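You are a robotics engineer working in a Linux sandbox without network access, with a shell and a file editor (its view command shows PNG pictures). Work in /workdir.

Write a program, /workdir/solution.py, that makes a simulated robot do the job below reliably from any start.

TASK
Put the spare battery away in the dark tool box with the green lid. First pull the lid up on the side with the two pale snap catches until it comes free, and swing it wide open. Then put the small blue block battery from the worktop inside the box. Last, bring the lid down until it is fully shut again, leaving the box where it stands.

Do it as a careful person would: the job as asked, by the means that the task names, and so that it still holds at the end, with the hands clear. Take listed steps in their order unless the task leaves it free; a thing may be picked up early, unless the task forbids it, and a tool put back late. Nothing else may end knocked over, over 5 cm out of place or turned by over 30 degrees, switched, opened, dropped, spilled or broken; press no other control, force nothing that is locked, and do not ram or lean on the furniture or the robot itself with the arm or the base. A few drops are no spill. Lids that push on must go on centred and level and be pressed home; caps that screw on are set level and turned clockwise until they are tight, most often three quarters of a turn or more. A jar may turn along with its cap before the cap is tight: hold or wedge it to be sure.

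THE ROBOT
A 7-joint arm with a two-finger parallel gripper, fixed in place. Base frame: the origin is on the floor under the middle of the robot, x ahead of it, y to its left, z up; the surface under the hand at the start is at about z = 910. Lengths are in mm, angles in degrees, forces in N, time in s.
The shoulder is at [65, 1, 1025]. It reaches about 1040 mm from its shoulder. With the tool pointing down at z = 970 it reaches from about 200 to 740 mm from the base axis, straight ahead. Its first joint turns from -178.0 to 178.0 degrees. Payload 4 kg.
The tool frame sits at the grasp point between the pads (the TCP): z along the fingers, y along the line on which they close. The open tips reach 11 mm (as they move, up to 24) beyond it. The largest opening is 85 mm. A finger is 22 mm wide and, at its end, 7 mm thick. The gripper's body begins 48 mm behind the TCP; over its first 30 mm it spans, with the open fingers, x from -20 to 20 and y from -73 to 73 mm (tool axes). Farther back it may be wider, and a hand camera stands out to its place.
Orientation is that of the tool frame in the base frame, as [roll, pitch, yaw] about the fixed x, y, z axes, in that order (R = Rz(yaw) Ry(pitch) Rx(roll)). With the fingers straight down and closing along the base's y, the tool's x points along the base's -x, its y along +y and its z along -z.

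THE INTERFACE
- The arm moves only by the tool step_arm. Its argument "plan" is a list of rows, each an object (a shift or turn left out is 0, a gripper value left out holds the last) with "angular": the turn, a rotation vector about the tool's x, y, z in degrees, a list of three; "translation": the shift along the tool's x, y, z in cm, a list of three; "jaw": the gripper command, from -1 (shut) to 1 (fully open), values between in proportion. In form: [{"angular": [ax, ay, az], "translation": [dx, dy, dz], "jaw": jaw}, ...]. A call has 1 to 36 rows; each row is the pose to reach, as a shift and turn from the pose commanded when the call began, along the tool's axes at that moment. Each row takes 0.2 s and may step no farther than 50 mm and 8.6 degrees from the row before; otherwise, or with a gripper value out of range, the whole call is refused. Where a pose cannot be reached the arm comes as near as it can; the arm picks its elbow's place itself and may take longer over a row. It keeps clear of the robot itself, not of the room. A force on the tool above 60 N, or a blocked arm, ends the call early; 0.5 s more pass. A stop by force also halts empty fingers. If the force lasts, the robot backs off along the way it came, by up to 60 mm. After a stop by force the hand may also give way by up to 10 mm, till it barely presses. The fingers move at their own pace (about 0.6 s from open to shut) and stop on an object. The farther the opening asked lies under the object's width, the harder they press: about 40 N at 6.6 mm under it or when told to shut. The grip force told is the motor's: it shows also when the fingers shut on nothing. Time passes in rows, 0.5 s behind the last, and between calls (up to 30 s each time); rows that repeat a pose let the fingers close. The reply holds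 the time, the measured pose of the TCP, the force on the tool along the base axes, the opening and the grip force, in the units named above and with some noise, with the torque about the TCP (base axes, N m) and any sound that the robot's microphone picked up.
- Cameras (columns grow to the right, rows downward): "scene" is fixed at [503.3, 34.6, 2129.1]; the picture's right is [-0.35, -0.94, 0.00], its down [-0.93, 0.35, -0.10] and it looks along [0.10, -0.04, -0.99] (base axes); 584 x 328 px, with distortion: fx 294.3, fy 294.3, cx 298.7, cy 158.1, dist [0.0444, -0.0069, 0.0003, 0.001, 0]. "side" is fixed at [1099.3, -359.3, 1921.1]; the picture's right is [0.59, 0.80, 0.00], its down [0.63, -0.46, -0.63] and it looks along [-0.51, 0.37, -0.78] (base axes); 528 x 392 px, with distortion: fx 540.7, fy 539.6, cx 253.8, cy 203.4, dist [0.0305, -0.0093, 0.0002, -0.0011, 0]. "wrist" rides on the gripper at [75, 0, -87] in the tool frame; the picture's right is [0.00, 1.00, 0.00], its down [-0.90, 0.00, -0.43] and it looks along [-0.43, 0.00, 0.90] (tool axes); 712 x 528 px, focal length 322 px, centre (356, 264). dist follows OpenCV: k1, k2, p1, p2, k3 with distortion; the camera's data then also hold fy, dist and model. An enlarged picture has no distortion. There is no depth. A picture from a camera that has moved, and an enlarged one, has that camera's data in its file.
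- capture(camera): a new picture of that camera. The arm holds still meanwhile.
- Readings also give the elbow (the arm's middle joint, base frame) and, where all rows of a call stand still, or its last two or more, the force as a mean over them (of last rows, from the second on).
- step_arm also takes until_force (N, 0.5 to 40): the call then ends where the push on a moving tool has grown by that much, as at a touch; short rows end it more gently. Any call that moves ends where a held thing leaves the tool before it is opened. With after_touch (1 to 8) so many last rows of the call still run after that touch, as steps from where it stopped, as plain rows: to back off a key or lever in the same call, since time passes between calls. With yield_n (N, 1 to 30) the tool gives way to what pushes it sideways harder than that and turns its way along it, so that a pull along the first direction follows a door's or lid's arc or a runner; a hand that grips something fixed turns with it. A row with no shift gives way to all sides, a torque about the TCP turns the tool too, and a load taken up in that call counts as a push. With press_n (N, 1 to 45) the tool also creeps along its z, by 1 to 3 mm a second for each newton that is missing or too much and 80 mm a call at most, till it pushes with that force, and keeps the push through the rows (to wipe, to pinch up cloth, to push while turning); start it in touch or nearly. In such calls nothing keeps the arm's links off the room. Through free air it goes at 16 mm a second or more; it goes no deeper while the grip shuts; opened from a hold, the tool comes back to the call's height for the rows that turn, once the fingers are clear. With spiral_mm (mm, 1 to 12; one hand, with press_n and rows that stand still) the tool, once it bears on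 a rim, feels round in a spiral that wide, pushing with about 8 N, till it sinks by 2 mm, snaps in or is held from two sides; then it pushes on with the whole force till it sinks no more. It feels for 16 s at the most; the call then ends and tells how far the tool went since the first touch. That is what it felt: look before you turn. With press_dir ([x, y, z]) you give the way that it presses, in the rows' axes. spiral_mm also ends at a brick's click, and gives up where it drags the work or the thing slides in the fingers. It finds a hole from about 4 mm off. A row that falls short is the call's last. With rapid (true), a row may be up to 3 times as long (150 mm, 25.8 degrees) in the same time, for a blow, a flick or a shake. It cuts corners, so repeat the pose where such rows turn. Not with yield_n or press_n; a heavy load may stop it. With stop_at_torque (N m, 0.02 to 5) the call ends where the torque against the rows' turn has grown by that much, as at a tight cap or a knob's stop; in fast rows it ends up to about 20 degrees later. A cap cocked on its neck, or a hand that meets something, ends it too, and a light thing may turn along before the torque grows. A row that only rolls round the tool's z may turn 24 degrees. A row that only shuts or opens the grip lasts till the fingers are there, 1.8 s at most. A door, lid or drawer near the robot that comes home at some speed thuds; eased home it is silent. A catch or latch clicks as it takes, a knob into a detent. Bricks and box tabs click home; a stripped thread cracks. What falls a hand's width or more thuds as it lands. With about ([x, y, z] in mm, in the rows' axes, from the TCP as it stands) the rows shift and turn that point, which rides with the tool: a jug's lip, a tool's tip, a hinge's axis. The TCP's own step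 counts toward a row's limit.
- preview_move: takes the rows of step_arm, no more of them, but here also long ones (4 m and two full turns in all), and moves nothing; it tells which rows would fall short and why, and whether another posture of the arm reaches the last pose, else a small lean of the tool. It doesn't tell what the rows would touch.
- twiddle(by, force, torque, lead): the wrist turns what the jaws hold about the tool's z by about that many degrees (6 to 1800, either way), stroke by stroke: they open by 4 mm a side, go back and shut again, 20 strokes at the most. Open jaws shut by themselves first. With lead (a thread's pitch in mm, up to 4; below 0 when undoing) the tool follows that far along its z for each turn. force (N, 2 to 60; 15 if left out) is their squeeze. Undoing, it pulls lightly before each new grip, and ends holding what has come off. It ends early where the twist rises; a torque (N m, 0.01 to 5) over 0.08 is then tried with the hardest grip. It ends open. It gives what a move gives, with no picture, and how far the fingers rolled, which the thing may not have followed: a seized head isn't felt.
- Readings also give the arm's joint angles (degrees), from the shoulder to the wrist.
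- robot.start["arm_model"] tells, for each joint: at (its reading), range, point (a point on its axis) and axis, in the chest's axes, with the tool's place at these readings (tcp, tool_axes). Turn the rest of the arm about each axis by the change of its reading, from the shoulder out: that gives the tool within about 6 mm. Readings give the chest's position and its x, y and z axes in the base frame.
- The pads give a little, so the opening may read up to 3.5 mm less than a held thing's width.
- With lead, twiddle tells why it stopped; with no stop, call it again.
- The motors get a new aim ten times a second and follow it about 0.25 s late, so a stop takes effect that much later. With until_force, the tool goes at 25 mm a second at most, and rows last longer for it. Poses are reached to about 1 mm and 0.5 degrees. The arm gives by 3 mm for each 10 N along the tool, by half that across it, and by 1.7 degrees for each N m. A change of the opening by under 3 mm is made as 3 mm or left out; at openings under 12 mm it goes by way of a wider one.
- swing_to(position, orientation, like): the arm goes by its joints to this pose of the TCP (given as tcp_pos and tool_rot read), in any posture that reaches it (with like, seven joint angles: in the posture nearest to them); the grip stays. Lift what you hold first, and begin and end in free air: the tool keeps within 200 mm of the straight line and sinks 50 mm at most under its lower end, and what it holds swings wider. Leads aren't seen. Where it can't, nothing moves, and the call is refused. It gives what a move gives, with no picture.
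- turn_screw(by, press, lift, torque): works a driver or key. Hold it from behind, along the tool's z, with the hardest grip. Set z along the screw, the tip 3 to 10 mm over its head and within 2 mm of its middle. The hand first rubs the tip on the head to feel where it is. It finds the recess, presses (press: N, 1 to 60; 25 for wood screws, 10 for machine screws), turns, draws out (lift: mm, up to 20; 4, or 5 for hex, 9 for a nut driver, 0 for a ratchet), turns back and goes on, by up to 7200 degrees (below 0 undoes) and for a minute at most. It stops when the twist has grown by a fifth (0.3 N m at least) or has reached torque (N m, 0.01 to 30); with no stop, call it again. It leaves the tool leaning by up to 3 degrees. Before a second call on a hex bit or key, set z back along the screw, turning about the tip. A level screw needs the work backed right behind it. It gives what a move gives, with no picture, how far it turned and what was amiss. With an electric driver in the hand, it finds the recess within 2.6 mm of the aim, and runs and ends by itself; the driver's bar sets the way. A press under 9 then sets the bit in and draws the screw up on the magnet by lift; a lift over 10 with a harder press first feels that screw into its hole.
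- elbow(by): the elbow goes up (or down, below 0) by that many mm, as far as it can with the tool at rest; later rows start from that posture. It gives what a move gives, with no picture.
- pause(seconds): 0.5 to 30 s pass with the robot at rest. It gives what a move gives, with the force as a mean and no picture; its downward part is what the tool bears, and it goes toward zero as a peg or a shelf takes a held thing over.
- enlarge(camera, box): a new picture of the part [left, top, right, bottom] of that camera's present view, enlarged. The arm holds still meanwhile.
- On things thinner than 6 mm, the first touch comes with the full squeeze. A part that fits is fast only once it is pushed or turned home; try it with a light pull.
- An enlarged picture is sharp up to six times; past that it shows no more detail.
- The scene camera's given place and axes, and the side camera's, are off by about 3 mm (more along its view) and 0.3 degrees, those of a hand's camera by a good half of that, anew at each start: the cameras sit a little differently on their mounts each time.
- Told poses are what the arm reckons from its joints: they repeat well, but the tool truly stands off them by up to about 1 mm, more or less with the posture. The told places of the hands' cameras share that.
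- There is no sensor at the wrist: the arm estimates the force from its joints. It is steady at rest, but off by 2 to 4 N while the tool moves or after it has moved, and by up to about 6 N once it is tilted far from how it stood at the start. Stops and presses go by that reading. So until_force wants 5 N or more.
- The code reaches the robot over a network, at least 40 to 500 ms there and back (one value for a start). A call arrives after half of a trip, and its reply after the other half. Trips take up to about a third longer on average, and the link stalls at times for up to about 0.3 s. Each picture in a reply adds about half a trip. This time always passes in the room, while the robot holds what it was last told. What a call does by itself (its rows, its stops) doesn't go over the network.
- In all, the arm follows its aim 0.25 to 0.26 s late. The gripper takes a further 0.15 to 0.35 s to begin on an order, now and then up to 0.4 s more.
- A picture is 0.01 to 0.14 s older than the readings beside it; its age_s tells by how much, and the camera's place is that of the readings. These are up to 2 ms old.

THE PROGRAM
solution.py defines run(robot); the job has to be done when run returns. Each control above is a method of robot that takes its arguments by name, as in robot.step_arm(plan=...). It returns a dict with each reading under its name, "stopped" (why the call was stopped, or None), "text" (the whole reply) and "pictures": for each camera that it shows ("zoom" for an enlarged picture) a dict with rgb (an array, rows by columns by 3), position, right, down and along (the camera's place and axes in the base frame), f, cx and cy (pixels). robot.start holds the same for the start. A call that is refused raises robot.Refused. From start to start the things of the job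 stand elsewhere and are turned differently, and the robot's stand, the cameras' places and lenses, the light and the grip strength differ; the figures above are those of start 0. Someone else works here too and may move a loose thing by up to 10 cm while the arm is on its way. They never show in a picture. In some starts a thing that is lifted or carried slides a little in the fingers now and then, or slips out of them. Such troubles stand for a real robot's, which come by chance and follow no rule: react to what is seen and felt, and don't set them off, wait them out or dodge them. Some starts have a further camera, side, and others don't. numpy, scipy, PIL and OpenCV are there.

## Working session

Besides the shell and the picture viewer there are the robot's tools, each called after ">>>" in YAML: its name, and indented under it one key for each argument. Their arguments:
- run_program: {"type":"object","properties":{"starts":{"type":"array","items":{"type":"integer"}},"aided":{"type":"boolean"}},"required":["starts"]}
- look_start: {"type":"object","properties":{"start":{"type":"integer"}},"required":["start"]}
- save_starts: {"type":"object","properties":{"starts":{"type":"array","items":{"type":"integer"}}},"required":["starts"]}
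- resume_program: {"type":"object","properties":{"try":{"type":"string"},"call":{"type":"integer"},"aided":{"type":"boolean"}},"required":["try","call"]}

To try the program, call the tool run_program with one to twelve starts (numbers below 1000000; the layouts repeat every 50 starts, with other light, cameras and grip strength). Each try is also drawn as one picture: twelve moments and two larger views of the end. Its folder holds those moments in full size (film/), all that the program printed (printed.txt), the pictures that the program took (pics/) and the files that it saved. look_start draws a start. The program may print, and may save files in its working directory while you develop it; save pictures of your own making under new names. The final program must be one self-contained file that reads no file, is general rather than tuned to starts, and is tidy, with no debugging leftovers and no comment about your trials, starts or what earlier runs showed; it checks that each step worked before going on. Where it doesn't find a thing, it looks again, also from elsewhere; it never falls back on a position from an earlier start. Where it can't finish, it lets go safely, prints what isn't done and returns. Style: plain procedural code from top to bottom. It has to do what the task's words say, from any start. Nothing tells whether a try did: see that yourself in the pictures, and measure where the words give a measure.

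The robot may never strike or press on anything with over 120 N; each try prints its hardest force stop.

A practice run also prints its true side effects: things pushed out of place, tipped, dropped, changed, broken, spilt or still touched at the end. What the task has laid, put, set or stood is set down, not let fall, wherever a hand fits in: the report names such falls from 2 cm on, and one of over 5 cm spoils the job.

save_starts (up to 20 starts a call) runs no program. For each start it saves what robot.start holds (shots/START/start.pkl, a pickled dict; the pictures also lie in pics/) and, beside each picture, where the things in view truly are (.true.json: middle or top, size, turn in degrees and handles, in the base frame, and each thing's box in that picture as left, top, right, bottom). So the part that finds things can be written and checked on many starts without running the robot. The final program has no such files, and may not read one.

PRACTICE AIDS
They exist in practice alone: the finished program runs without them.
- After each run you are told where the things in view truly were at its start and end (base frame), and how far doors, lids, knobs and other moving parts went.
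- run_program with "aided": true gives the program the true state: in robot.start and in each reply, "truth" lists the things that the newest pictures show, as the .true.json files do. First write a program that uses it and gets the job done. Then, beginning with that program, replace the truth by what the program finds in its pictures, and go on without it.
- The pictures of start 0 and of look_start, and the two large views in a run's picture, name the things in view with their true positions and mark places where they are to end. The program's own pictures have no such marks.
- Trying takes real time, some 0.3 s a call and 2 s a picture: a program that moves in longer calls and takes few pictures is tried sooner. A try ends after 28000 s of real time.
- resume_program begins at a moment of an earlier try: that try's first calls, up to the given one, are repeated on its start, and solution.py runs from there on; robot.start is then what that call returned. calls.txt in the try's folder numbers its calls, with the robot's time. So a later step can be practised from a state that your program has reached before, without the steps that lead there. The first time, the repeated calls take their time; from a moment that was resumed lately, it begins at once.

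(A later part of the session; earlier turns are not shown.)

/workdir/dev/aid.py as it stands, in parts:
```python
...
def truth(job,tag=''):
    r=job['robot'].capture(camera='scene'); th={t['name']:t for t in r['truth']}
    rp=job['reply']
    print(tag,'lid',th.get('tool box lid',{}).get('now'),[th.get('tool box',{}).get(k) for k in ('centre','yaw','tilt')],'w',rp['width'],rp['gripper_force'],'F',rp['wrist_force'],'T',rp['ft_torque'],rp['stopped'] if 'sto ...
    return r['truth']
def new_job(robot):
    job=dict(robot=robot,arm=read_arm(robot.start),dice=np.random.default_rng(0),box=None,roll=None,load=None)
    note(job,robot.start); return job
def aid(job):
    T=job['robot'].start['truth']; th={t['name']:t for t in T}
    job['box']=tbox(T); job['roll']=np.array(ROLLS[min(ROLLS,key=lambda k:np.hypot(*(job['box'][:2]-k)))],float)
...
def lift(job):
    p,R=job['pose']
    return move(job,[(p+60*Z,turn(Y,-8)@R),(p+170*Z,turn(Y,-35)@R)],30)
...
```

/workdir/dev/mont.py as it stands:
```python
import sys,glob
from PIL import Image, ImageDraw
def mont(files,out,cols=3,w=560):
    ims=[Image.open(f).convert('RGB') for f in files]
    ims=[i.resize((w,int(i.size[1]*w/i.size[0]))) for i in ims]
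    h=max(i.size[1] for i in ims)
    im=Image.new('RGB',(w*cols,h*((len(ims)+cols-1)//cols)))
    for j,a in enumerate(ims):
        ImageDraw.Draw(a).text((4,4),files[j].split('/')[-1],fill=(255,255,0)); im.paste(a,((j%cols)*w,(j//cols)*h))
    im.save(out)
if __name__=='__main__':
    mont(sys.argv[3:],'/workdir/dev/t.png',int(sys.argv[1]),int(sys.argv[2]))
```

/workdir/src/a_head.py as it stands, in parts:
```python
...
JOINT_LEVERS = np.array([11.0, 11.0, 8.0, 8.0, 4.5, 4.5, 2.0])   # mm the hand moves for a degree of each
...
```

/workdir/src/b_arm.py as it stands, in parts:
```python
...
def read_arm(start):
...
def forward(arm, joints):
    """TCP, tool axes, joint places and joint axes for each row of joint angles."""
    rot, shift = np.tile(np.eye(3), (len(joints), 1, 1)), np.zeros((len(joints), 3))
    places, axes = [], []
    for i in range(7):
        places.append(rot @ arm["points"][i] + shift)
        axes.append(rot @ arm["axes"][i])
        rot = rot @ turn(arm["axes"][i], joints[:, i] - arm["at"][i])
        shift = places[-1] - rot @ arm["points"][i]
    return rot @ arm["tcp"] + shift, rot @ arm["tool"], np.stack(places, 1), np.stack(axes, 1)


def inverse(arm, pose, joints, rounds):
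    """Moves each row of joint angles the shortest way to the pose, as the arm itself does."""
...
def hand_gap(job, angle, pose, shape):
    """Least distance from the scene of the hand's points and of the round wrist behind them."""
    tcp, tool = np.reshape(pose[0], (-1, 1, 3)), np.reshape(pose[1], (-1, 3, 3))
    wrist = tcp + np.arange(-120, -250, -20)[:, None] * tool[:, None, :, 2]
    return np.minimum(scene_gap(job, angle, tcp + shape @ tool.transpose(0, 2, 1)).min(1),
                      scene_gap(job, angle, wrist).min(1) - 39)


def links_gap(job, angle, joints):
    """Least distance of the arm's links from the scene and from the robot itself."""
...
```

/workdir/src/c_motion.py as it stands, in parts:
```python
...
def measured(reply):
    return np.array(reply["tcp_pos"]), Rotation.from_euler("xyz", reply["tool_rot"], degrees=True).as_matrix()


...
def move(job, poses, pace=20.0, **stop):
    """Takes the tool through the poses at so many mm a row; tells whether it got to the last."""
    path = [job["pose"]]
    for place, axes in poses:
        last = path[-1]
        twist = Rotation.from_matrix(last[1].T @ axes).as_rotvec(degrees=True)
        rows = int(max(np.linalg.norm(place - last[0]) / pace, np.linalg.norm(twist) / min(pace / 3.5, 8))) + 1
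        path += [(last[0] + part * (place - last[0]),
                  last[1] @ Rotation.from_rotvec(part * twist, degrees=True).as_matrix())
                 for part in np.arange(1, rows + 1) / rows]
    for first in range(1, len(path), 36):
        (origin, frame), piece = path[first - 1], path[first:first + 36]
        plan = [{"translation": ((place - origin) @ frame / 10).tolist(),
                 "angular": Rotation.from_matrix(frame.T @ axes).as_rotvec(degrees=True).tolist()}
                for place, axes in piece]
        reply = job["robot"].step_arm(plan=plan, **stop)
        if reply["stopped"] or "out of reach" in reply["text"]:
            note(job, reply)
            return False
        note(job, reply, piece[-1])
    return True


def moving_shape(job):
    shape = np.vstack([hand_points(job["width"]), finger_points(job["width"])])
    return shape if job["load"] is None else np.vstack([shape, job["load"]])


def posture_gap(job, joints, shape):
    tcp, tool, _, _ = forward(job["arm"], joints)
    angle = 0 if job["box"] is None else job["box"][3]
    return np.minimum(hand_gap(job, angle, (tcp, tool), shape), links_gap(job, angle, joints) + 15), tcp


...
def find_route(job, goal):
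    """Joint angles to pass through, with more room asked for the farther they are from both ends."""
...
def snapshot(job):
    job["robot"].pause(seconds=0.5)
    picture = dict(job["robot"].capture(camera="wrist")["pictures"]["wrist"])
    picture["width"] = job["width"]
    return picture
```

View /workdir/dev/t.png

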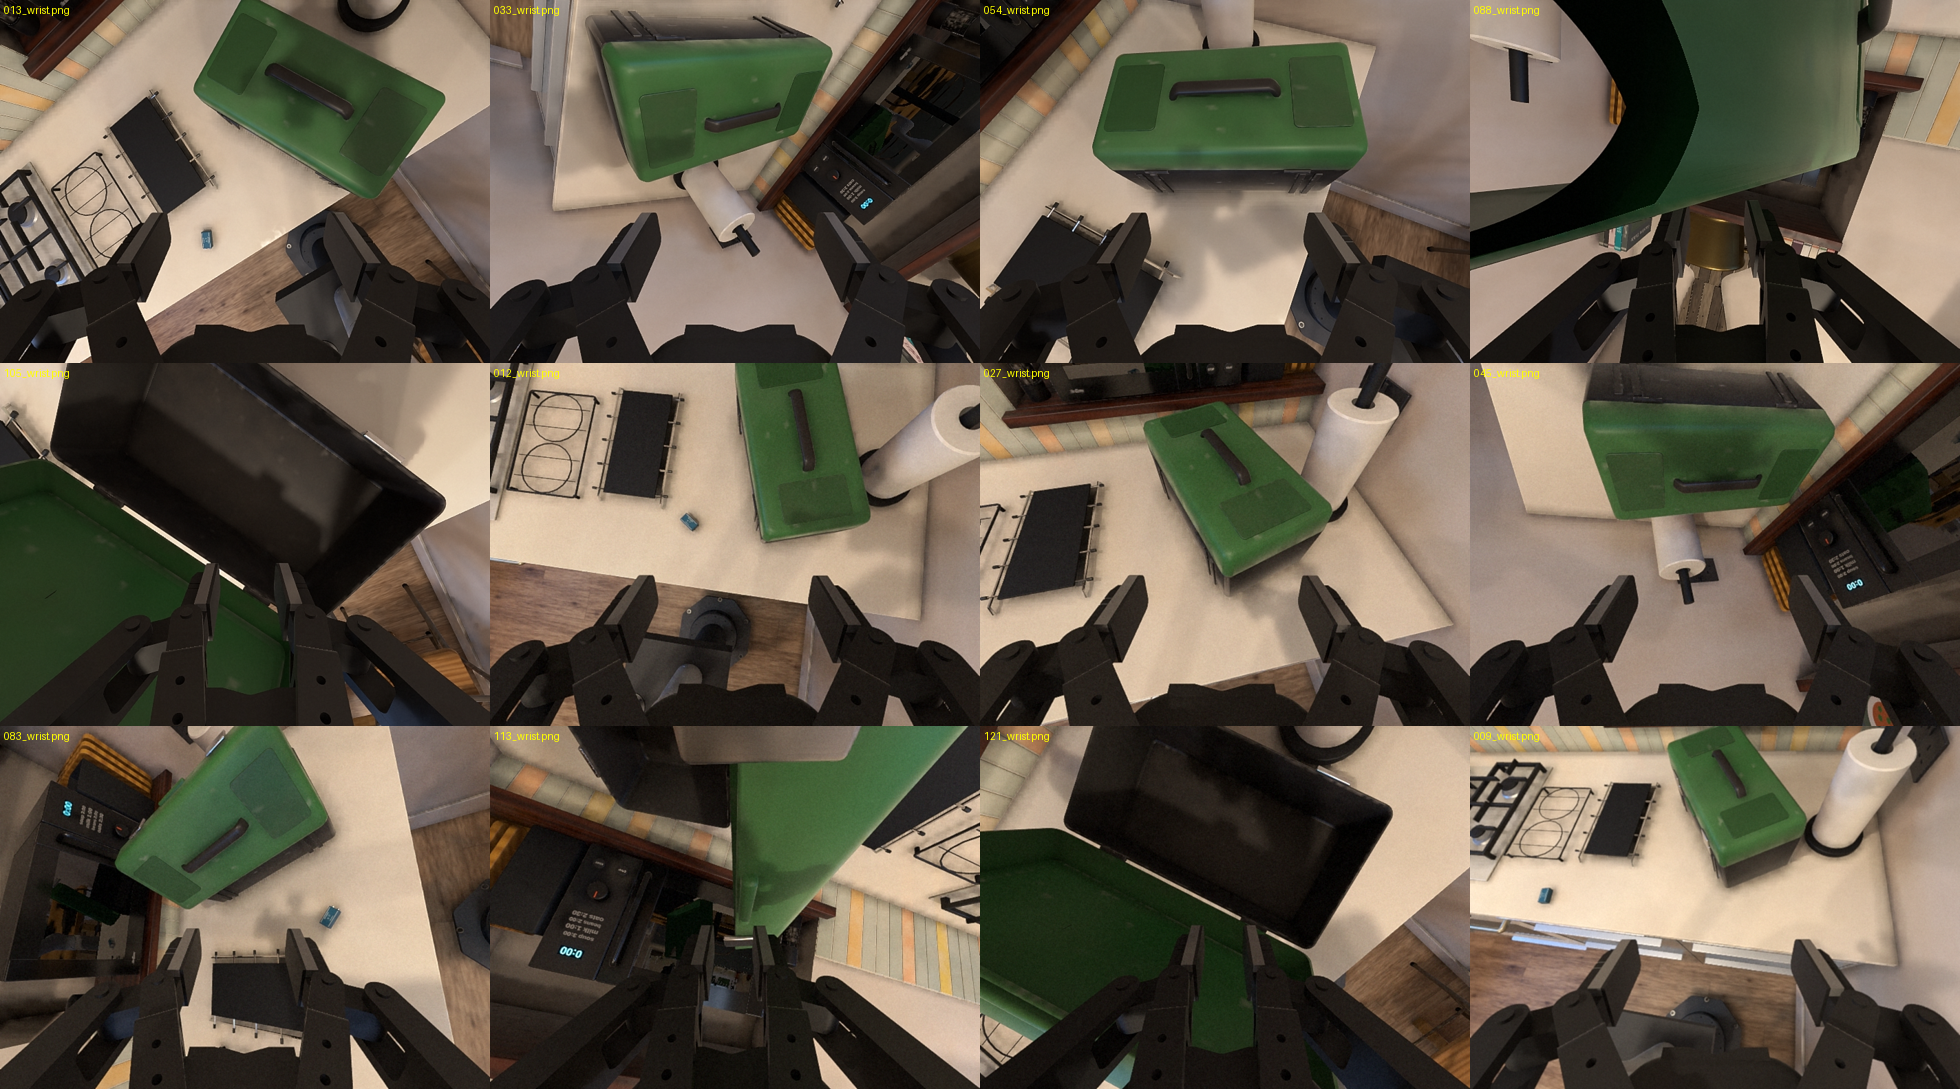

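>>> run_program:
  starts: [17,26,4,10,28]
  aided: true

```text
start 17: the program ran to its end; ended at 165 s after 101 calls; force stops 0; side effects: none; picture: runs/013_start17/film.png
truly, at the start (base frame, mm): tool box lid middle [740.0, -113.0, 1077.0], turned to -0.0 degrees (shut 0.0, open 105.0); new battery middle [451.0, 400.0, 918.0], turned 9.0 degrees; tool box middle [741.0, -114.0, 971.0], turned -150.0 degrees
truly, at the end (base frame, mm): tool box lid middle [829.0, -267.0, 1127.0], turned to 105.0 degrees (shut 0.0, open 105.0); new battery middle [451.0, 400.0, 918.0], turned 9.0 degrees; tool box middle [742.0, -115.0, 971.0], turned -150.0 degrees; roasting trivet middle [745.0, 250.0, 922.0], turned -90.0 degrees; kitchen roll middle [733.0, -416.0, 1042.0], turned -89.0 degrees; utensil drawer middle [615.0, -246.0, 800.0], slid to 0.0 (shut 0.0, open 430.0); microwave door middle [1090.0, 19.0, 1198.0], turned to 0.0 degrees (shut 0.0, open 95.0); kitchen roll holder middle [730.0, -410.0, 1075.0], turned -90.0 degrees
truly, parts that move: tool box lid turns from 0 (shut) to 105 (open) degrees: -0 at the start, -0 to 105 on the way, 105 at the end; utensil drawer slides from 0 (shut) to 430 (open) mm: 0 at the start, 0 to 0 on the way, 0 at the end; microwave time dial turns from 0 (shut) to 300 (open) degrees: 0 at the start, 0 to 0 on the way, 0 at the end; microwave door turns from 0 (shut) to 95 (open) degrees: 0 at the start, 0 to 0 on the way, 0 at the end; microwave stop button slides from 0 (shut) to 2 (open) mm: -0 at the start, -0 to -0 on the way, -0 at the end; microwave start button slides from 0 (shut) to 2 (open) mm: -0 at the start, -0 to -0 on the way, -0 at the end; pepper mill head turns from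 0 (shut) to 360 (open) degrees: -0 at the start, -0 to -0 on the way, -0 at the end; cutlery drawer slides from 0 (shut) to 430 (open) mm: 0 at the start, 0 to 0 on the way, 0 at the end
lift True
[ 270.4 -178.5 1346.5] [ 12.5 -31.6  45.7  78.5 -12.   90.5  37.5]
STAGE 0 70 (40, 0, 1, -6) 20 expect width 8.0
 travel True
 seated lid -0.0 [[741.0, -114.0, 971.0], -150.0, 0] w 23.5 0.0 F [-3.4, 0.1, 1.5] T [0.06, 0.4, 0.4] None
 shut lid -0.0 [[741.0, -114.0, 971.0], -150.0, 0] w 8.0 35.5 F [-5.2, 1.6, 1.2] T [-0.06, 0.14, 0.36] None
 at 4 True lid 3.1 [[741.0, -114.0, 971.0], -150.0, 0] w 8.0 35.9 F [-3.5, 1.2, -1.8] T [0.07, 0.29, 0.18] None
 at 35.0 True lid 34.3 [[742.0, -115.0, 971.0], -150.0, 0] w 8.0 36.0 F [-3.5, 1.5, 1.6] T [0.13, 0.17, 0.25] None
 at 70 True lid 69.4 [[742.0, -115.0, 971.0], -150.0, 0] w 8.0 35.8 F [-1.0, 0.0, 0.8] T [0.19, -0.21, 0.15] None
 opened lid 67.5 [[742.0, -115.0, 971.0], -150.0, 0] w 22.8 0.3 F [-0.5, -0.3, 2.1] T [0.19, -0.14, 0.12] None
 left lid 67.7 [[742.0, -115.0, 971.0], -150.0, 0] w 22.8 0.0 F [-2.6, -2.7, -1.6] T [0.35, -0.46, 0.37] None
STAGE 67.7 103.0 (72, -15, 1, -35.0) 8 expect width 9.9
 travel True
 seated lid 67.7 [[742.0, -115.0, 971.0], -150.0, 0] w 25.5 0.1 F [-2.9, -1.2, 2.7] T [-0.08, 0.03, 0.32] None
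 shut lid 68.0 [[742.0, -115.0, 971.0], -150.0, 0] w 11.2 35.8 F [-5.5, -0.8, 3.9] T [0.02, -0.03, 0.15] None
 at 71.7 True lid 71.8 [[742.0, -115.0, 971.0], -150.0, 0] w 11.2 36.0 F [-5.1, -0.4, 5.8] T [-0.2, 0.17, 0.14] None
 at 85.35 True lid 85.7 [[742.0, -115.0, 971.0], -150.0, 0] w 11.2 36.2 F [-4.3, -0.6, 3.3] T [0.16, -0.1, -0.05] None
 at 103.0 True lid 103.7 [[742.0, -115.0, 971.0], -150.0, 0] w 11.2 35.5 F [-2.8, -2.4, 2.0] T [-0.03, -0.27, 0.12] None
 opened lid 105.0 [[742.0, -115.0, 971.0], -150.0, 0] w 25.5 0.1 F [-3.2, -1.5, -0.1] T [-0.06, -0.69, 0.0] None
 left lid 105.0 [[742.0, -115.0, 971.0], -150.0, 0] w 25.5 0.1 F [-3.2, -2.4, -1.8] T [0.03, -0.43, -0.04] None

start 26: the program ran to its end; ended at 77 s after 55 calls; force stops 0; side effects: none; picture: runs/013_start26/film.png
truly, at the start (base frame, mm): tool box lid middle [667.0, -149.0, 1077.0], turned to -0.0 degrees (shut 0.0, open 105.0); new battery middle [455.0, 303.0, 918.0], turned -35.0 degrees; tool box middle [667.0, -150.0, 971.0], turned 165.0 degrees; utensil drawer middle [565.0, -246.0, 800.0], slid to 0.0 (shut 0.0, open 430.0)
truly, at the end (base frame, mm): tool box lid middle [623.0, -318.0, 1128.0], turned to 104.2 degrees (shut 0.0, open 105.0); new battery middle [455.0, 303.0, 918.0], turned -35.0 degrees; tool box middle [667.0, -150.0, 971.0], turned 165.0 degrees; kitchen roll middle [676.0, -420.0, 1043.0], turned -80.0 degrees; kitchen roll holder middle [677.0, -414.0, 1076.0], turned -88.0 degrees
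truly, parts that move: tool box lid turns from 0 (shut) to 105 (open) degrees: -0 at the start, -0 to 104.2 on the way, 104.2 at the end; utensil drawer slides from 0 (shut) to 430 (open) mm: 0 at the start, 0 to 0 on the way, 0 at the end; microwave time dial turns from 0 (shut) to 300 (open) degrees: 0 at the start, 0 to 0 on the way, 0 at the end; microwave start button slides from 0 (shut) to 2 (open) mm: -0 at the start, -0 to -0 on the way, -0 at the end; microwave stop button slides from 0 (shut) to 2 (open) mm: -0 at the start, -0 to -0 on the way, -0 at the end; microwave door turns from 0 (shut) to 95 (open) degrees: 0 at the start, 0 to 0 on the way, 0 at the end; pepper mill head turns from 0 (shut) to 360 (open) degrees: -0 at the start, -0 to -0 on the way, -0 at the end
lift True
[ 483.6  -25.8 1384.1] [ -1.2   9.5  -2.6  35.6   6.9 109.5 -34.4]
STAGE 0 91.0 (40, 0, 1, -6) 20 expect width 8.0
 travel True
 seated lid -0.0 [[667.0, -150.0, 971.0], 165.0, 0] w 23.1 0.6 F [3.7, 7.5, -3.1] T [-0.31, -0.18, -0.31] None
 shut lid -0.0 [[667.0, -150.0, 971.0], 165.0, 0] w 8.0 37.4 F [1.9, 7.9, 1.4] T [0.03, 0.0, -0.35] None
 at 4.0 True lid 3.2 [[667.0, -150.0, 971.0], 165.0, 0] w 8.0 38.1 F [0.6, 7.4, -4.2] T [-0.34, -0.08, -0.44] None
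 at 45.5 True lid 45.1 [[667.0, -150.0, 971.0], 165.0, 0] w 8.0 37.5 F [1.8, 6.4, 0.5] T [-0.57, 0.17, -0.18] None
 at 91.0 True lid 91.4 [[667.0, -150.0, 971.0], 165.0, 0] w 8.0 37.6 F [-1.8, 1.1, 1.7] T [-0.25, -0.01, -0.09] None
 opened lid 93.1 [[667.0, -150.0, 971.0], 165.0, 0] w 22.9 0.7 F [-2.9, 0.4, -0.7] T [-0.3, -0.12, 0.03] None
 left lid 104.2 [[667.0, -150.0, 971.0], 165.0, 0] w 22.5 0.0 F [0.1, 3.0, -2.4] T [-0.56, -0.12, -0.28] None

start 4: the program ran to its end; ended at 174 s after 42 calls; force stops 0; side effects: none; picture: runs/013_start4/film.png
truly, at the start (base frame, mm): tool box lid middle [499.0, -240.0, 1077.0], turned to -0.0 degrees (shut 0.0, open 105.0); new battery middle [431.0, 21.0, 918.0], turned 143.0 degrees; tool box middle [500.0, -240.0, 971.0], turned -100.0 degrees
truly, at the end (base frame, mm): tool box lid middle [672.0, -270.0, 1127.0], turned to 105.0 degrees (shut 0.0, open 105.0); new battery middle [431.0, 21.0, 918.0], turned 143.0 degrees; tool box middle [500.0, -240.0, 971.0], turned -100.0 degrees; kitchen roll middle [732.0, -460.0, 1042.0], turned -90.0 degrees; kitchen roll holder middle [730.0, -460.0, 1075.0], turned -90.0 degrees
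truly, parts that move: tool box lid turns from 0 (shut) to 105 (open) degrees: -0 at the start, -0 to 105 on the way, 105 at the end; front side wall socket switch turns from 0 (shut) to 16 (open) degrees: 16 at the start, 16 to 16 on the way, 16 at the end; back side wall socket switch turns from 0 (shut) to 16 (open) degrees: 16 at the start, 16 to 16 on the way, 16 at the end
lift True
[ 370.5   35.6 1299.1] [ -86.6  -34.5  -25.7   84.5  -46.1  102.2 -137.6]
STAGE 0 87.0 (-64, 0, -1, -26) 1 expect width 8.0
 travel True
 seated lid -0.0 [[500.0, -240.0, 971.0], -100.0, 0] w 22.8 0.5 F [-4.4, 3.1, 2.9] T [0.3, 0.12, 0.06] None
 shut lid -0.0 [[501.0, -240.0, 971.0], -100.0, 0] w 8.0 37.3 F [-3.9, 2.7, 5.3] T [0.42, 0.01, -0.06] None
 at 4.0 True lid 3.5 [[501.0, -240.0, 971.0], -100.0, 0] w 8.0 36.8 F [-3.6, -0.8, -0.7] T [0.34, -0.11, -0.04] None
 at 43.5 True lid 43.3 [[501.0, -240.0, 971.0], -100.0, 0] w 8.0 36.5 F [-3.6, -0.1, 2.9] T [0.16, -0.01, 0.14] None
 at 87.0 True lid 87.0 [[501.0, -240.0, 971.0], -100.0, 0] w 8.0 36.6 F [-0.9, 0.8, 5.1] T [-0.01, -0.13, -0.03] None
 opened lid 88.9 [[501.0, -240.0, 971.0], -100.0, 0] w 22.8 0.9 F [0.9, 0.9, 2.6] T [0.26, -0.24, 0.01] None
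 left lid 105.0 [[500.0, -240.0, 971.0], -100.0, 0] w 22.8 0.1 F [0.7, 1.0, 1.4] T [0.01, -0.06, -0.21] None

start 10: the program ran to its end; ended at 227 s after 120 calls; force stops 0; side effects: none; picture: runs/013_start10/film.png
truly, at the start (base frame, mm): tool box lid middle [490.0, -167.0, 1077.0], turned to -0.0 degrees (shut 0.0, open 105.0); new battery middle [413.0, 267.0, 918.0], turned 6.0 degrees; tool box middle [491.0, -167.0, 971.0], turned -85.0 degrees; utensil drawer middle [615.0, -296.0, 800.0], slid to 0.0 (shut 0.0, open 430.0); roasting trivet middle [745.0, 200.0, 922.0], turned -90.0 degrees
truly, at the end (base frame, mm): tool box lid middle [666.0, -152.0, 1127.0], turned to 105.0 degrees (shut 0.0, open 105.0); new battery middle [413.0, 267.0, 918.0], turned 6.0 degrees; tool box middle [492.0, -167.0, 971.0], turned -85.0 degrees
truly, parts that move: tool box lid turns from 0 (shut) to 105 (open) degrees: -0 at the start, -0 to 105 on the way, 105 at the end; utensil drawer slides from 0 (shut) to 430 (open) mm: 0 at the start, 0 to 0 on the way, 0 at the end; microwave time dial turns from 0 (shut) to 300 (open) degrees: 0 at the start, 0 to 0 on the way, 0 at the end
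lift True
[ 483.6  -25.8 1384.1] [ -0.9   9.4  -2.3  35.6   6.8 109.5 -34. ]
STAGE 0 70 (25, 0, -1, 14) 13 expect width 8.0
 travel False
 seated lid -0.0 [[491.0, -167.0, 971.0], -85.0, 0] w 22.8 0.1 F [-3.8, -2.3, -4.3] T [0.35, -0.08, 0.29] None
 shut lid -0.0 [[492.0, -167.0, 971.0], -85.0, 0] w 7.9 30.0 F [-4.9, -1.3, -4.9] T [0.41, -0.11, 0.17] None
 at 4 True lid 3.6 [[492.0, -167.0, 971.0], -85.0, 0] w 7.9 30.0 F [-3.5, -3.1, -6.9] T [0.43, -0.27, 0.36] None
 at 35.0 True lid 34.6 [[492.0, -167.0, 971.0], -85.0, 0] w 7.9 29.7 F [-5.5, -1.9, -3.0] T [0.31, -0.24, 0.2] None
 at 70 True lid 69.7 [[492.0, -167.0, 971.0], -85.0, 0] w 7.9 29.7 F [-3.6, -0.8, 1.2] T [-0.06, -0.1, 0.16] None
 opened lid 69.7 [[492.0, -167.0, 971.0], -85.0, 0] w 22.8 0.1 F [-1.0, -0.1, -2.0] T [0.16, -0.07, 0.16] None
 left lid 69.7 [[492.0, -167.0, 971.0], -85.0, 0] w 22.8 0.1 F [-1.2, -1.8, -2.9] T [0.41, -0.2, 0.0] None
STAGE 69.7 103.0 (-64, 0, -1, 14) 9 expect width 8.0
 travel True
 seated lid 69.6 [[492.0, -167.0, 971.0], -85.0, 0] w 22.8 0.1 F [-3.0, 1.9, -1.3] T [-0.56, -0.24, 0.32] None
 shut lid 70.0 [[492.0, -167.0, 971.0], -85.0, 0] w 10.0 29.8 F [-3.7, 2.2, 0.2] T [-0.77, -0.23, 0.27] None
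 at 73.7 True lid 73.9 [[492.0, -167.0, 971.0], -85.0, 0] w 10.0 29.7 F [-3.8, 0.8, 1.0] T [-0.54, -0.15, 0.23] None
 at 86.35 True lid 86.5 [[492.0, -167.0, 971.0], -85.0, 0] w 10.0 29.3 F [-2.3, 2.8, 0.8] T [-0.67, 0.11, 0.16] None
 at 103.0 True lid 103.4 [[492.0, -167.0, 971.0], -85.0, 0] w 10.0 29.9 F [0.7, -0.1, 2.6] T [-0.37, -0.05, -0.03] None
 opened lid 105.0 [[492.0, -167.0, 971.0], -85.0, 0] w 22.8 0.0 F [-1.0, 1.0, -3.1] T [-0.62, -0.07, 0.07] None
 left lid 105.0 [[492.0, -167.0, 971.0], -85.0, 0] w 22.8 0.1 F [-1.9, 1.3, -2.8] T [-0.51, -0.2, 0.2] None

start 28: the program ran to its end; ended at 177 s after 100 calls; force stops 0; side effects: none; picture: runs/013_start28/film.png
truly, at the start (base frame, mm): tool box lid middle [557.0, -176.0, 1077.0], turned to -0.0 degrees (shut 0.0, open 105.0); new battery middle [367.0, 254.0, 918.0], turned 175.0 degrees; tool box middle [557.0, -175.0, 971.0], turned 10.0 degrees; roasting trivet middle [695.0, 200.0, 922.0], turned -90.0 degrees; kitchen roll middle [680.0, -460.0, 1042.0], turned -90.0 degrees
truly, at the end (base frame, mm): tool box lid middle [525.0, -3.0, 1127.0], turned to 105.0 degrees (shut 0.0, open 105.0); new battery middle [367.0, 254.0, 918.0], turned 175.0 degrees; tool box middle [557.0, -175.0, 971.0], turned 11.0 degrees; kitchen roll middle [680.0, -460.0, 1042.0], turned -90.0 degrees; kitchen roll holder middle [680.0, -460.0, 1075.0], turned -90.0 degrees
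truly, parts that move: tool box lid turns from 0 (shut) to 105 (open) degrees: -0 at the start, -0 to 105 on the way, 105 at the end; microwave start button slides from 0 (shut) to 2 (open) mm: -0 at the start, -0 to -0 on the way, -0 at the end; utensil drawer slides from 0 (shut) to 430 (open) mm: 0 at the start, 0 to 0 on the way, 0 at the end
lift True
[ 483.6  -25.8 1384.1] [ -1.2   9.5  -2.8  35.6   7.1 109.4 -34.2]
STAGE 0 103.0 (-64, 0, -1, 14) 12 expect width 8.0
 travel True
 seated lid -0.0 [[557.0, -175.0, 971.0], 10.0, 0] w 22.9 0.0 F [-1.6, -7.0, 2.3] T [-0.17, 0.1, 0.51] None
 shut lid -0.0 [[557.0, -175.0, 971.0], 11.0, 0] w 8.1 23.1 F [-2.0, -7.2, 2.3] T [-0.18, 0.02, 0.51] None
 at 4.0 True lid 3.6 [[557.0, -175.0, 971.0], 11.0, 0] w 8.1 22.6 F [-1.2, -5.0, -1.3] T [-0.22, 0.02, 0.33] None
 at 51.5 True lid 51.4 [[557.0, -175.0, 971.0], 11.0, 0] w 8.1 23.7 F [0.1, -6.8, 4.3] T [0.08, 0.09, 0.69] None
 at 103.0 True lid 103.6 [[557.0, -175.0, 971.0], 11.0, 0] w 8.1 23.0 F [-3.6, -0.6, 5.0] T [-0.05, 0.15, 0.57] None
 opened lid 105.0 [[557.0, -175.0, 971.0], 11.0, 0] w 22.9 0.1 F [-0.4, -2.3, 1.9] T [0.06, 0.06, 0.64] None
 left lid 105.0 [[557.0, -175.0, 971.0], 11.0, 0] w 22.9 0.0 F [0.7, -3.5, 2.1] T [0.15, 0.26, 0.7] None
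```

```bash
cd /workdir; sed -n 20,75p runs/013_start10/calls.txt | cut -c1-330; ls runs/013_start10
```

```text
20 41.9 s swing_to
21 43.6 s swing_to
22 45.9 s swing_to
23 47.9 s swing_to
24 50.2 s swing_to
25 51.8 s swing_to
26 53.3 s swing_to
27 54.9 s pause
28 55.3 s capture
29 55.9 s capture
30 58.6 s swing_to
31 61.0 s swing_to
32 62.4 s pause
33 62.8 s capture
34 63.4 s capture
35 74.6 s step_arm
36 76.4 s swing_to
37 78.2 s swing_to
38 80.1 s swing_to
39 81.8 s swing_to
40 83.6 s swing_to
41 85.1 s swing_to
42 86.5 s swing_to
43 87.8 s swing_to
44 89.0 s step_arm
45 91.3 s step_arm
46 91.8 s capture
47 93.9 s step_arm
48 94.3 s capture
49 96.7 s step_arm
50 97.1 s capture
51 100.3 s step_arm
52 100.7 s capture
53 104.2 s step_arm
54 104.6 s capture
55 106.8 s step_arm
56 107.2 s capture
57 109.1 s step_arm
58 112.0 s pause
59 112.4 s capture
60 114.8 s swing_to
61 116.5 s swing_to
62 118.7 s swing_to
63 120.9 s swing_to
64 123.0 s swing_to
65 125.1 s swing_to
66 127.1 s swing_to
67 130.2 s swing_to
68 131.8 s swing_to
69 134.6 s swing_to
70 135.9 s swing_to
71 137.1 s swing_to
72 139.2 s swing_to
73 141.3 s swing_to
74 143.4 s swing_to
75 144.8 s pause
calls.txt
film
film.png
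out.pkl
pics
printed.txt
solution.py
```

```bash
cd /workdir; python dev/mont.py 5 390 $(for s in 17 26 4 10 28; do ls runs/013_start$s/pics/*[1-9]*_wrist.png; done)
```

```text
(no output)
```

View /workdir/dev/t.png

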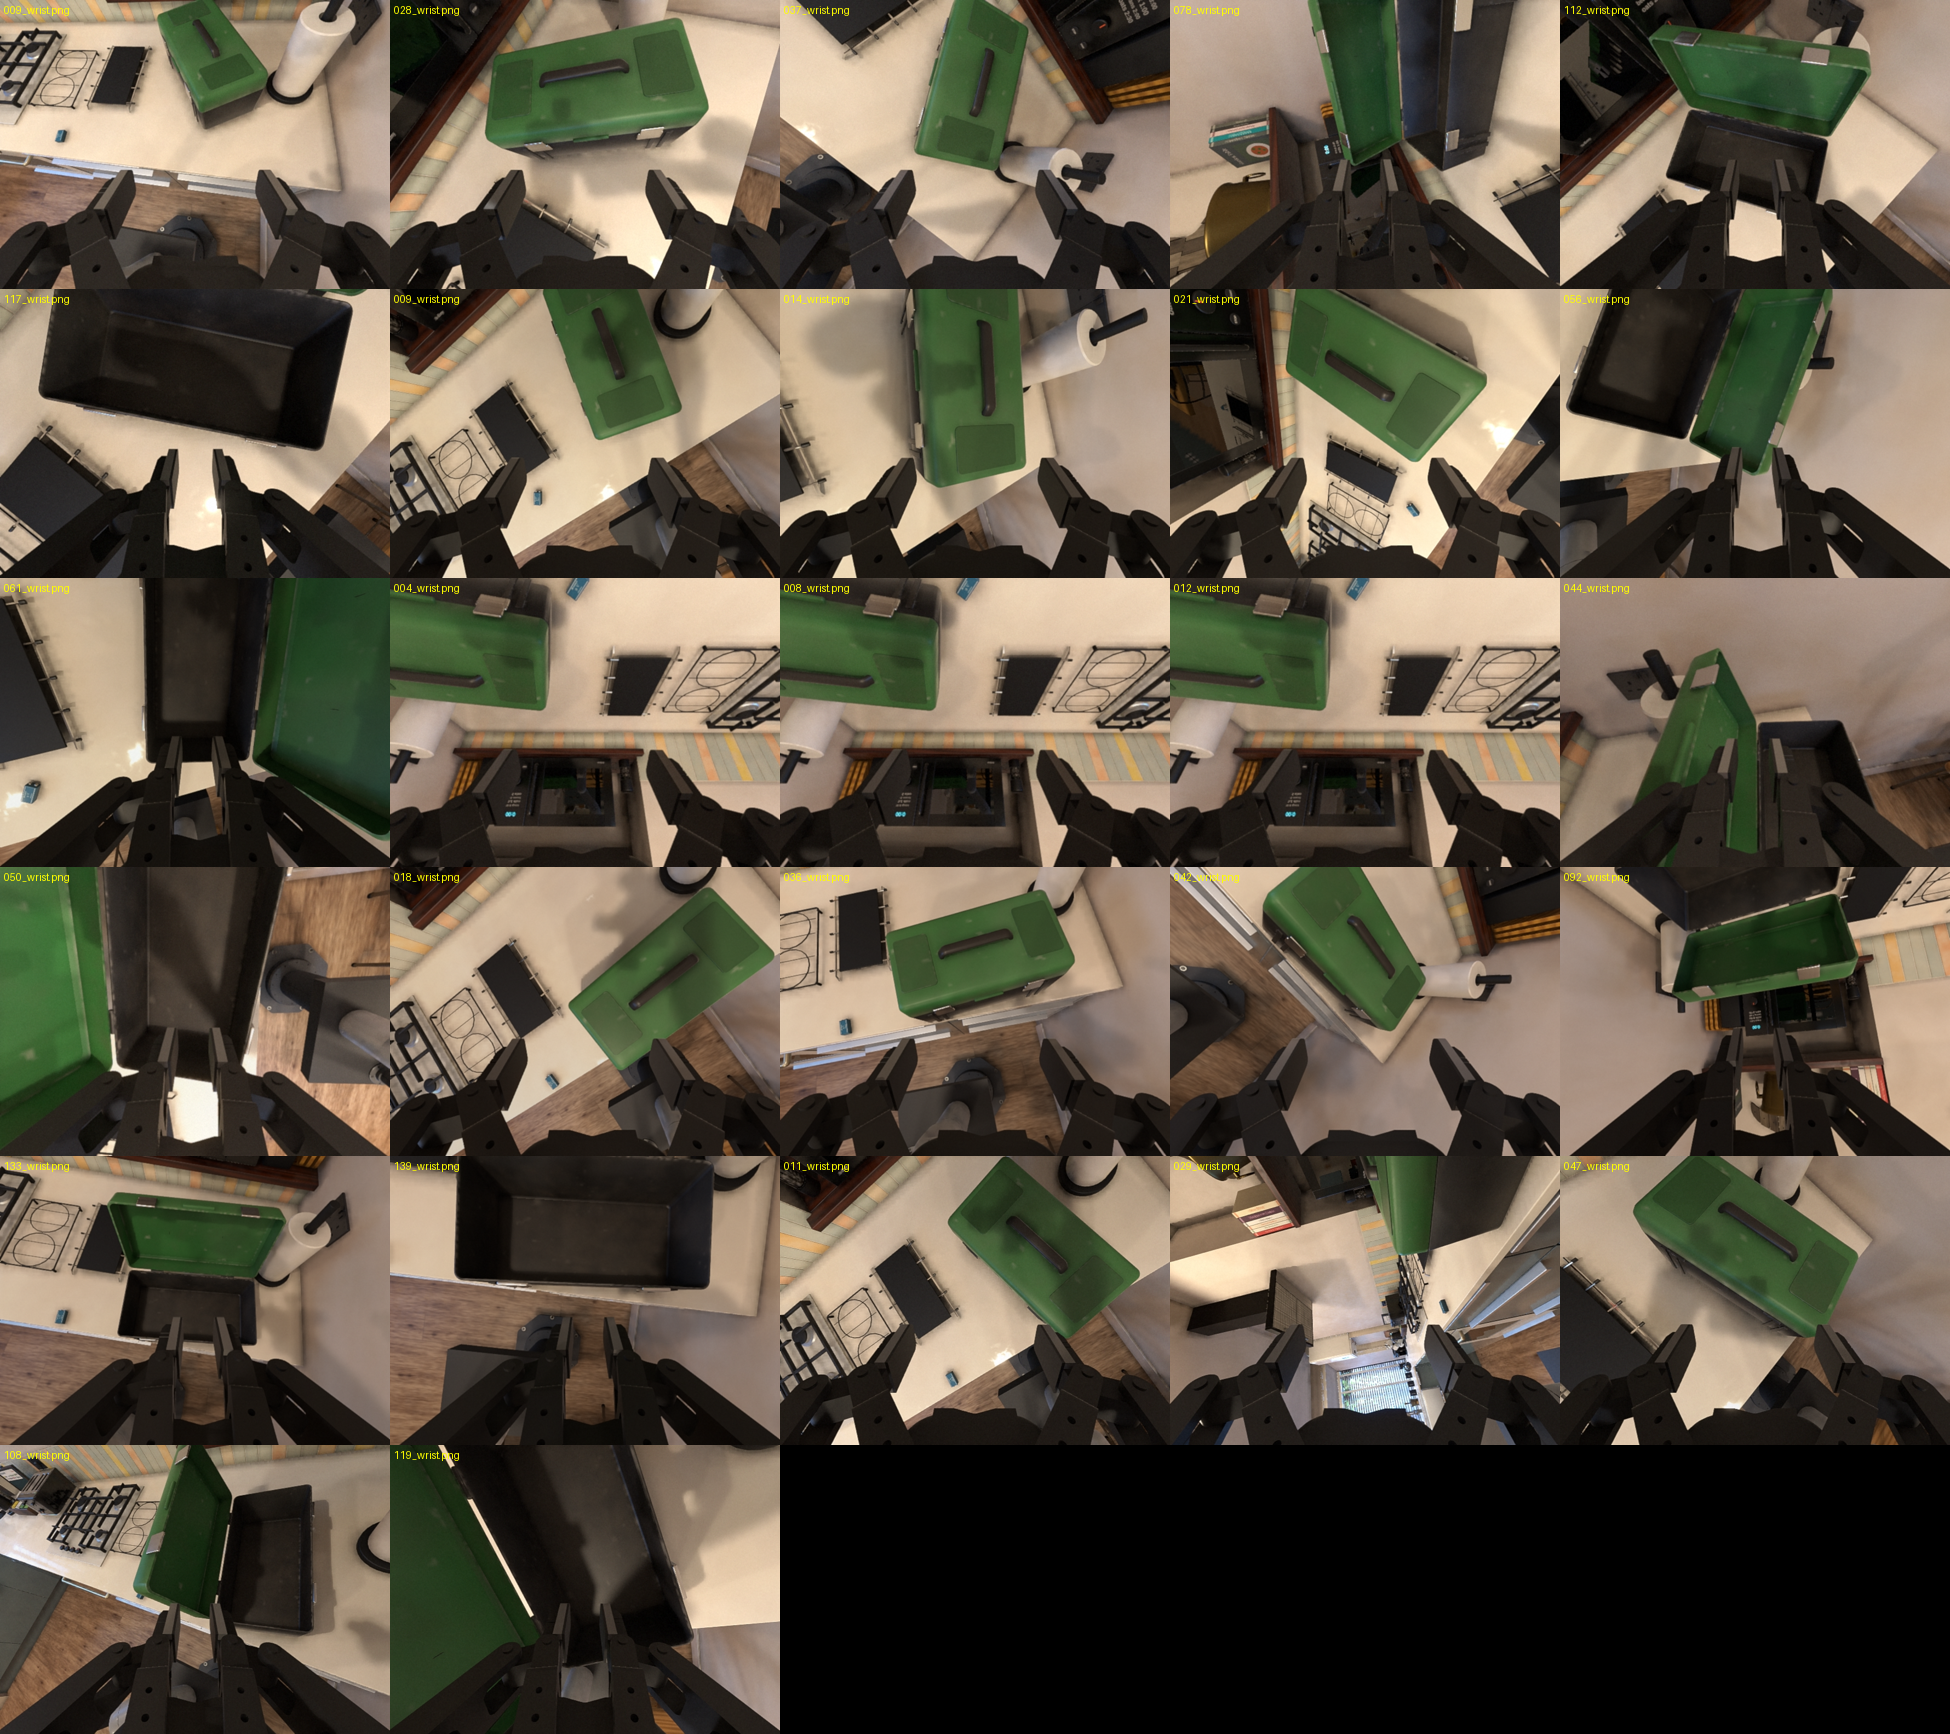

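```bash
cd /workdir; cat > dev/fake.py <<'EOF'
import pickle,time,sys,glob
for f in sorted(glob.glob('/workdir/src/*.py')): exec(compile(open(f).read(),f,'exec'))
exec(open('/workdir/dev/aid.py').read())
Ls=pickle.load(open('/workdir/dev/layouts.pkl','rb'))
class Fake:
    class Refused(Exception): pass
    def __init__(s,i):
        s.start=pickle.load(open(f'/workdir/shots/{i}/start.pkl','rb')); s.start['truth']=list(Ls[i]['th'].values())
        s.arm=read_arm(s.start); s.q=np.array(s.start['joint angles']); s.w=85.; s.aim=measured(s.start); s.swings=0; s.len=0
    def reply(s,text=''):
        p,R,_,_=forward(s.arm,s.q[None])
        with warnings.catch_warnings():
            warnings.simplefilter('ignore'); e=Rotation.from_matrix(R[0]).as_euler('xyz',degrees=True)
        return {'tcp_pos':p[0].tolist(),'tool_rot':e.tolist(),'joint angles':s.q.tolist(),'width':s.w,'stopped':None,'text':text,'gripper_force':0,'wrist_force':[0,0,0],'ft_torque':[0,0,0]}
    def step_arm(s,plan,**kw):
        p0,R0=s.aim; text=''
        for row in plan:
            s.aim=p0+R0@np.array(row.get('translation',[0,0,0]))*10,R0@Rotation.from_rotvec(row.get('angular',[0,0,0]),degrees=True).as_matrix()
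            q,ok=inverse(s.arm,s.aim,s.q[None],10); s.q=q[0]
            if not ok[0]: text='out of reach'
            if 'jaw' in row: s.w=42.5*(1+row['jaw'])
        r=s.reply(text)
        if text: s.aim=measured(r)
        return r
    def swing_to(s,position,orientation,like):
        s.len+=np.abs(s.q-like)@JOINT_LEVERS; s.q=np.array(like); s.swings+=1; r=s.reply(); s.aim=measured(r); return r
    def pause(s,seconds): return s.reply()
    def capture(s,camera): return {'pictures':{camera:{}}}
EOF
cat > /tmp/w.py <<'EOF'
exec(open('/workdir/dev/fake.py').read())
for i in range(30):
    r=Fake(i); job=new_job(r); ok=lift(job)
    sh=moving_shape(job); g=posture_gap(job,job['joints'][None],sh)[0]
    t=time.time(); rt=find_route(job,np.array([0,-15,0,60,0,100,0.]))
    tcp,tool,pl,_=forward(job['arm'],job['joints'][None])
    print(i,ok,job['joints'].round(),'gap',g,hand_gap(job,0,(tcp,tool),sh),links_gap(job,0,job['joints'][None]),pl[0,3],rt and len(rt),round(time.time()-t,1))
print(posture_gap(job,np.array([[0,-15,0,60,0,100,0.]]),sh), forward(job['arm'],np.array([[0,-15,0,60,0,100,0.]]))[2])
EOF
python /tmp/w.py
```

```text
0 True [ 78. -32.  26.  86.  41.  96. 142.] gap [44.1] [44.1] [65.4] [  19.5 -217.9 1382.5] 3 0.0
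1 True [ 78. -32.  26.  86.  41.  96. 141.] gap [43.9] [43.9] [61.6] [  22.2 -215.2 1384.3] 3 0.0
2 True [ 84. -35.  26.  86.  45. 101. 139.] gap [44.1] [44.1] [75.4] [  41.4 -240.7 1369.4] 3 0.0
3 True [ -84.  -29.  -25.   85.  -42.   98. -136.] gap [-5.2] [44.] [-20.2] [  30.7  206.2 1390.4] None 5.4
4 True [ -86.  -34.  -26.   85.  -46.  102. -138.] gap [5.4] [43.9] [-9.6] [  36.3  238.5 1370.5] None 5.6
5 True [  -5.  -20.    6.   85.   -4.   81. -170.] gap [23.9] [44.1] [8.9] [ -85.9    8.2 1419.4] 2 0.0
6 True [   1.   -4.   18.   74.   -9.   77. -163.] gap [27.9] [43.7] [12.9] [  30.3   -6.2 1444.6] 2 0.0
7 True [-106.  -29.  -27.   84.  -50.  107. -121.] gap [38.6] [44.1] [23.6] [ 111.1  202.8 1389.7] None 5.8
8 True [ -74.    9. -110.   72.   27.   80.  150.] gap [44.2] [44.2] [48.9] [  63.4  -63.7 1441. ] 3 0.3
9 True [  -9.  -20.    5.   85.   -7.   81. -166.] gap [17.] [43.9] [2.] [ -83.9   18.4 1419.8] 2 0.0
10 True [  12.   -5.   25.   74.   -6.   76. -166.] gap [34.1] [44.1] [19.1] [  27.6  -12.7 1444.2] 2 0.0
11 True [  79.   31.  158.   86.  -49.  109. -121.] gap [41.1] [44.2] [26.1] [ 118.6  211.9 1383.9] 3 0.7
12 True [ 89. -34.  26.  86.  47. 102. 135.] gap [43.8] [43.8] [63.4] [  61.4 -232.9 1375. ] 3 0.0
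13 True [   3.   -4.   24.   74.  -10.   77. -160.] gap [29.2] [44.] [14.2] [  31.8   -7.6 1444.6] 2 0.0
14 True [  -6.  -20.    4.   85.   -5.   81. -171.] gap [20.] [44.1] [5.] [ -86.1   10.9 1419.3] 2 0.0
15 True [ 85. -36.  26.  86.  46. 101. 139.] gap [44.1] [44.1] [77.7] [  43.2 -244.4 1366.9] 3 0.0
16 True [ -85.  -29.  -25.   85.  -42.   98. -135.] gap [-4.] [44.1] [-19.] [  35.7  205.3 1391.3] None 5.5
17 True [ 63. -28.  24.  86.  32.  90. 149.] gap [45.] [45.] [48.8] [ -21.4 -176.7 1397.9] 2 0.0
18 True [   2.   -4.   18.   74.   -8.   76. -165.] gap [28.8] [44.1] [13.8] [  29.2   -7.  1444.4] 2 0.0
19 True [  8. -21.  -1.  85.   5.  81. 171.] gap [-2.1] [43.6] [-17.1] [ -85.4  -26.  1418.9] 3 0.0
20 True [ 84. -36.  26.  86.  45. 101. 139.] gap [44.2] [44.2] [76.4] [  41.4 -242.4 1368.3] 3 0.0
21 True [ -84.  -30.  -25.   85.  -42.   98. -136.] gap [-4.2] [44.2] [-19.2] [  31.   209.5 1388.8] None 5.5
22 True [   5.   -4.   25.   74.  -10.   77. -160.] gap [30.2] [44.] [15.2] [  31.2   -8.7 1444.5] 2 0.0
23 True [ -82.  -30.  -25.   85.  -42.   97. -137.] gap [-5.7] [43.8] [-20.7] [  25.8  208.4 1388.8] None 5.4
24 True [-31.  -4. -43.  73.   5.  76. 167.] gap [-4.1] [44.1] [-19.1] [  25.6   12.6 1444.2] 3 0.0
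25 True [  11.   -5.   25.   74.   -6.   76. -166.] gap [33.9] [43.6] [18.9] [  27.5  -12.4 1444.2] 2 0.0
26 True [  -6.  -20.    4.   85.   -5.   81. -171.] gap [20.4] [44.2] [5.4] [ -86.6   10.5 1419.3] 2 0.0
27 True [ 84. -36.  26.  86.  46. 101. 139.] gap [44.1] [44.1] [76.4] [  41.5 -241.8 1368.8] 3 0.0
28 True [   3.   -5.   19.   74.   -8.   76. -165.] gap [29.1] [44.3] [14.1] [  29.2   -7.3 1444.2] 2 0.0
29 True [   3.   -5.   18.   74.   -7.   76. -165.] gap [29.] [44.4] [14.] [  28.5   -7.2 1444.2] 2 0.0
(array([3.4]), array([[ 350.7,    1.3, 1399.9]])) [[[  59.8    0.   896.3]
  [  59.8   -5.4 1024.7]
  [   5.3  -11.8 1228. ]
  [ -49.2   -5.4 1431.1]
  [  98.2    1.  1578.5]
  [ 173.1    1.1 1653.4]
  [ 269.2    1.3 1516.3]]]
```

```bash
cd /workdir; python dev/mont.py 4 490 $(for i in 3 4 5 6 9 19 24 21; do ls shots/$i/pics/*scene.png; done) $(ls shots/{3,4,5,6,9,19,24,21,7,16}/pics/*side.png 2>/dev/null | head -8)
```

```text
(no output)
```

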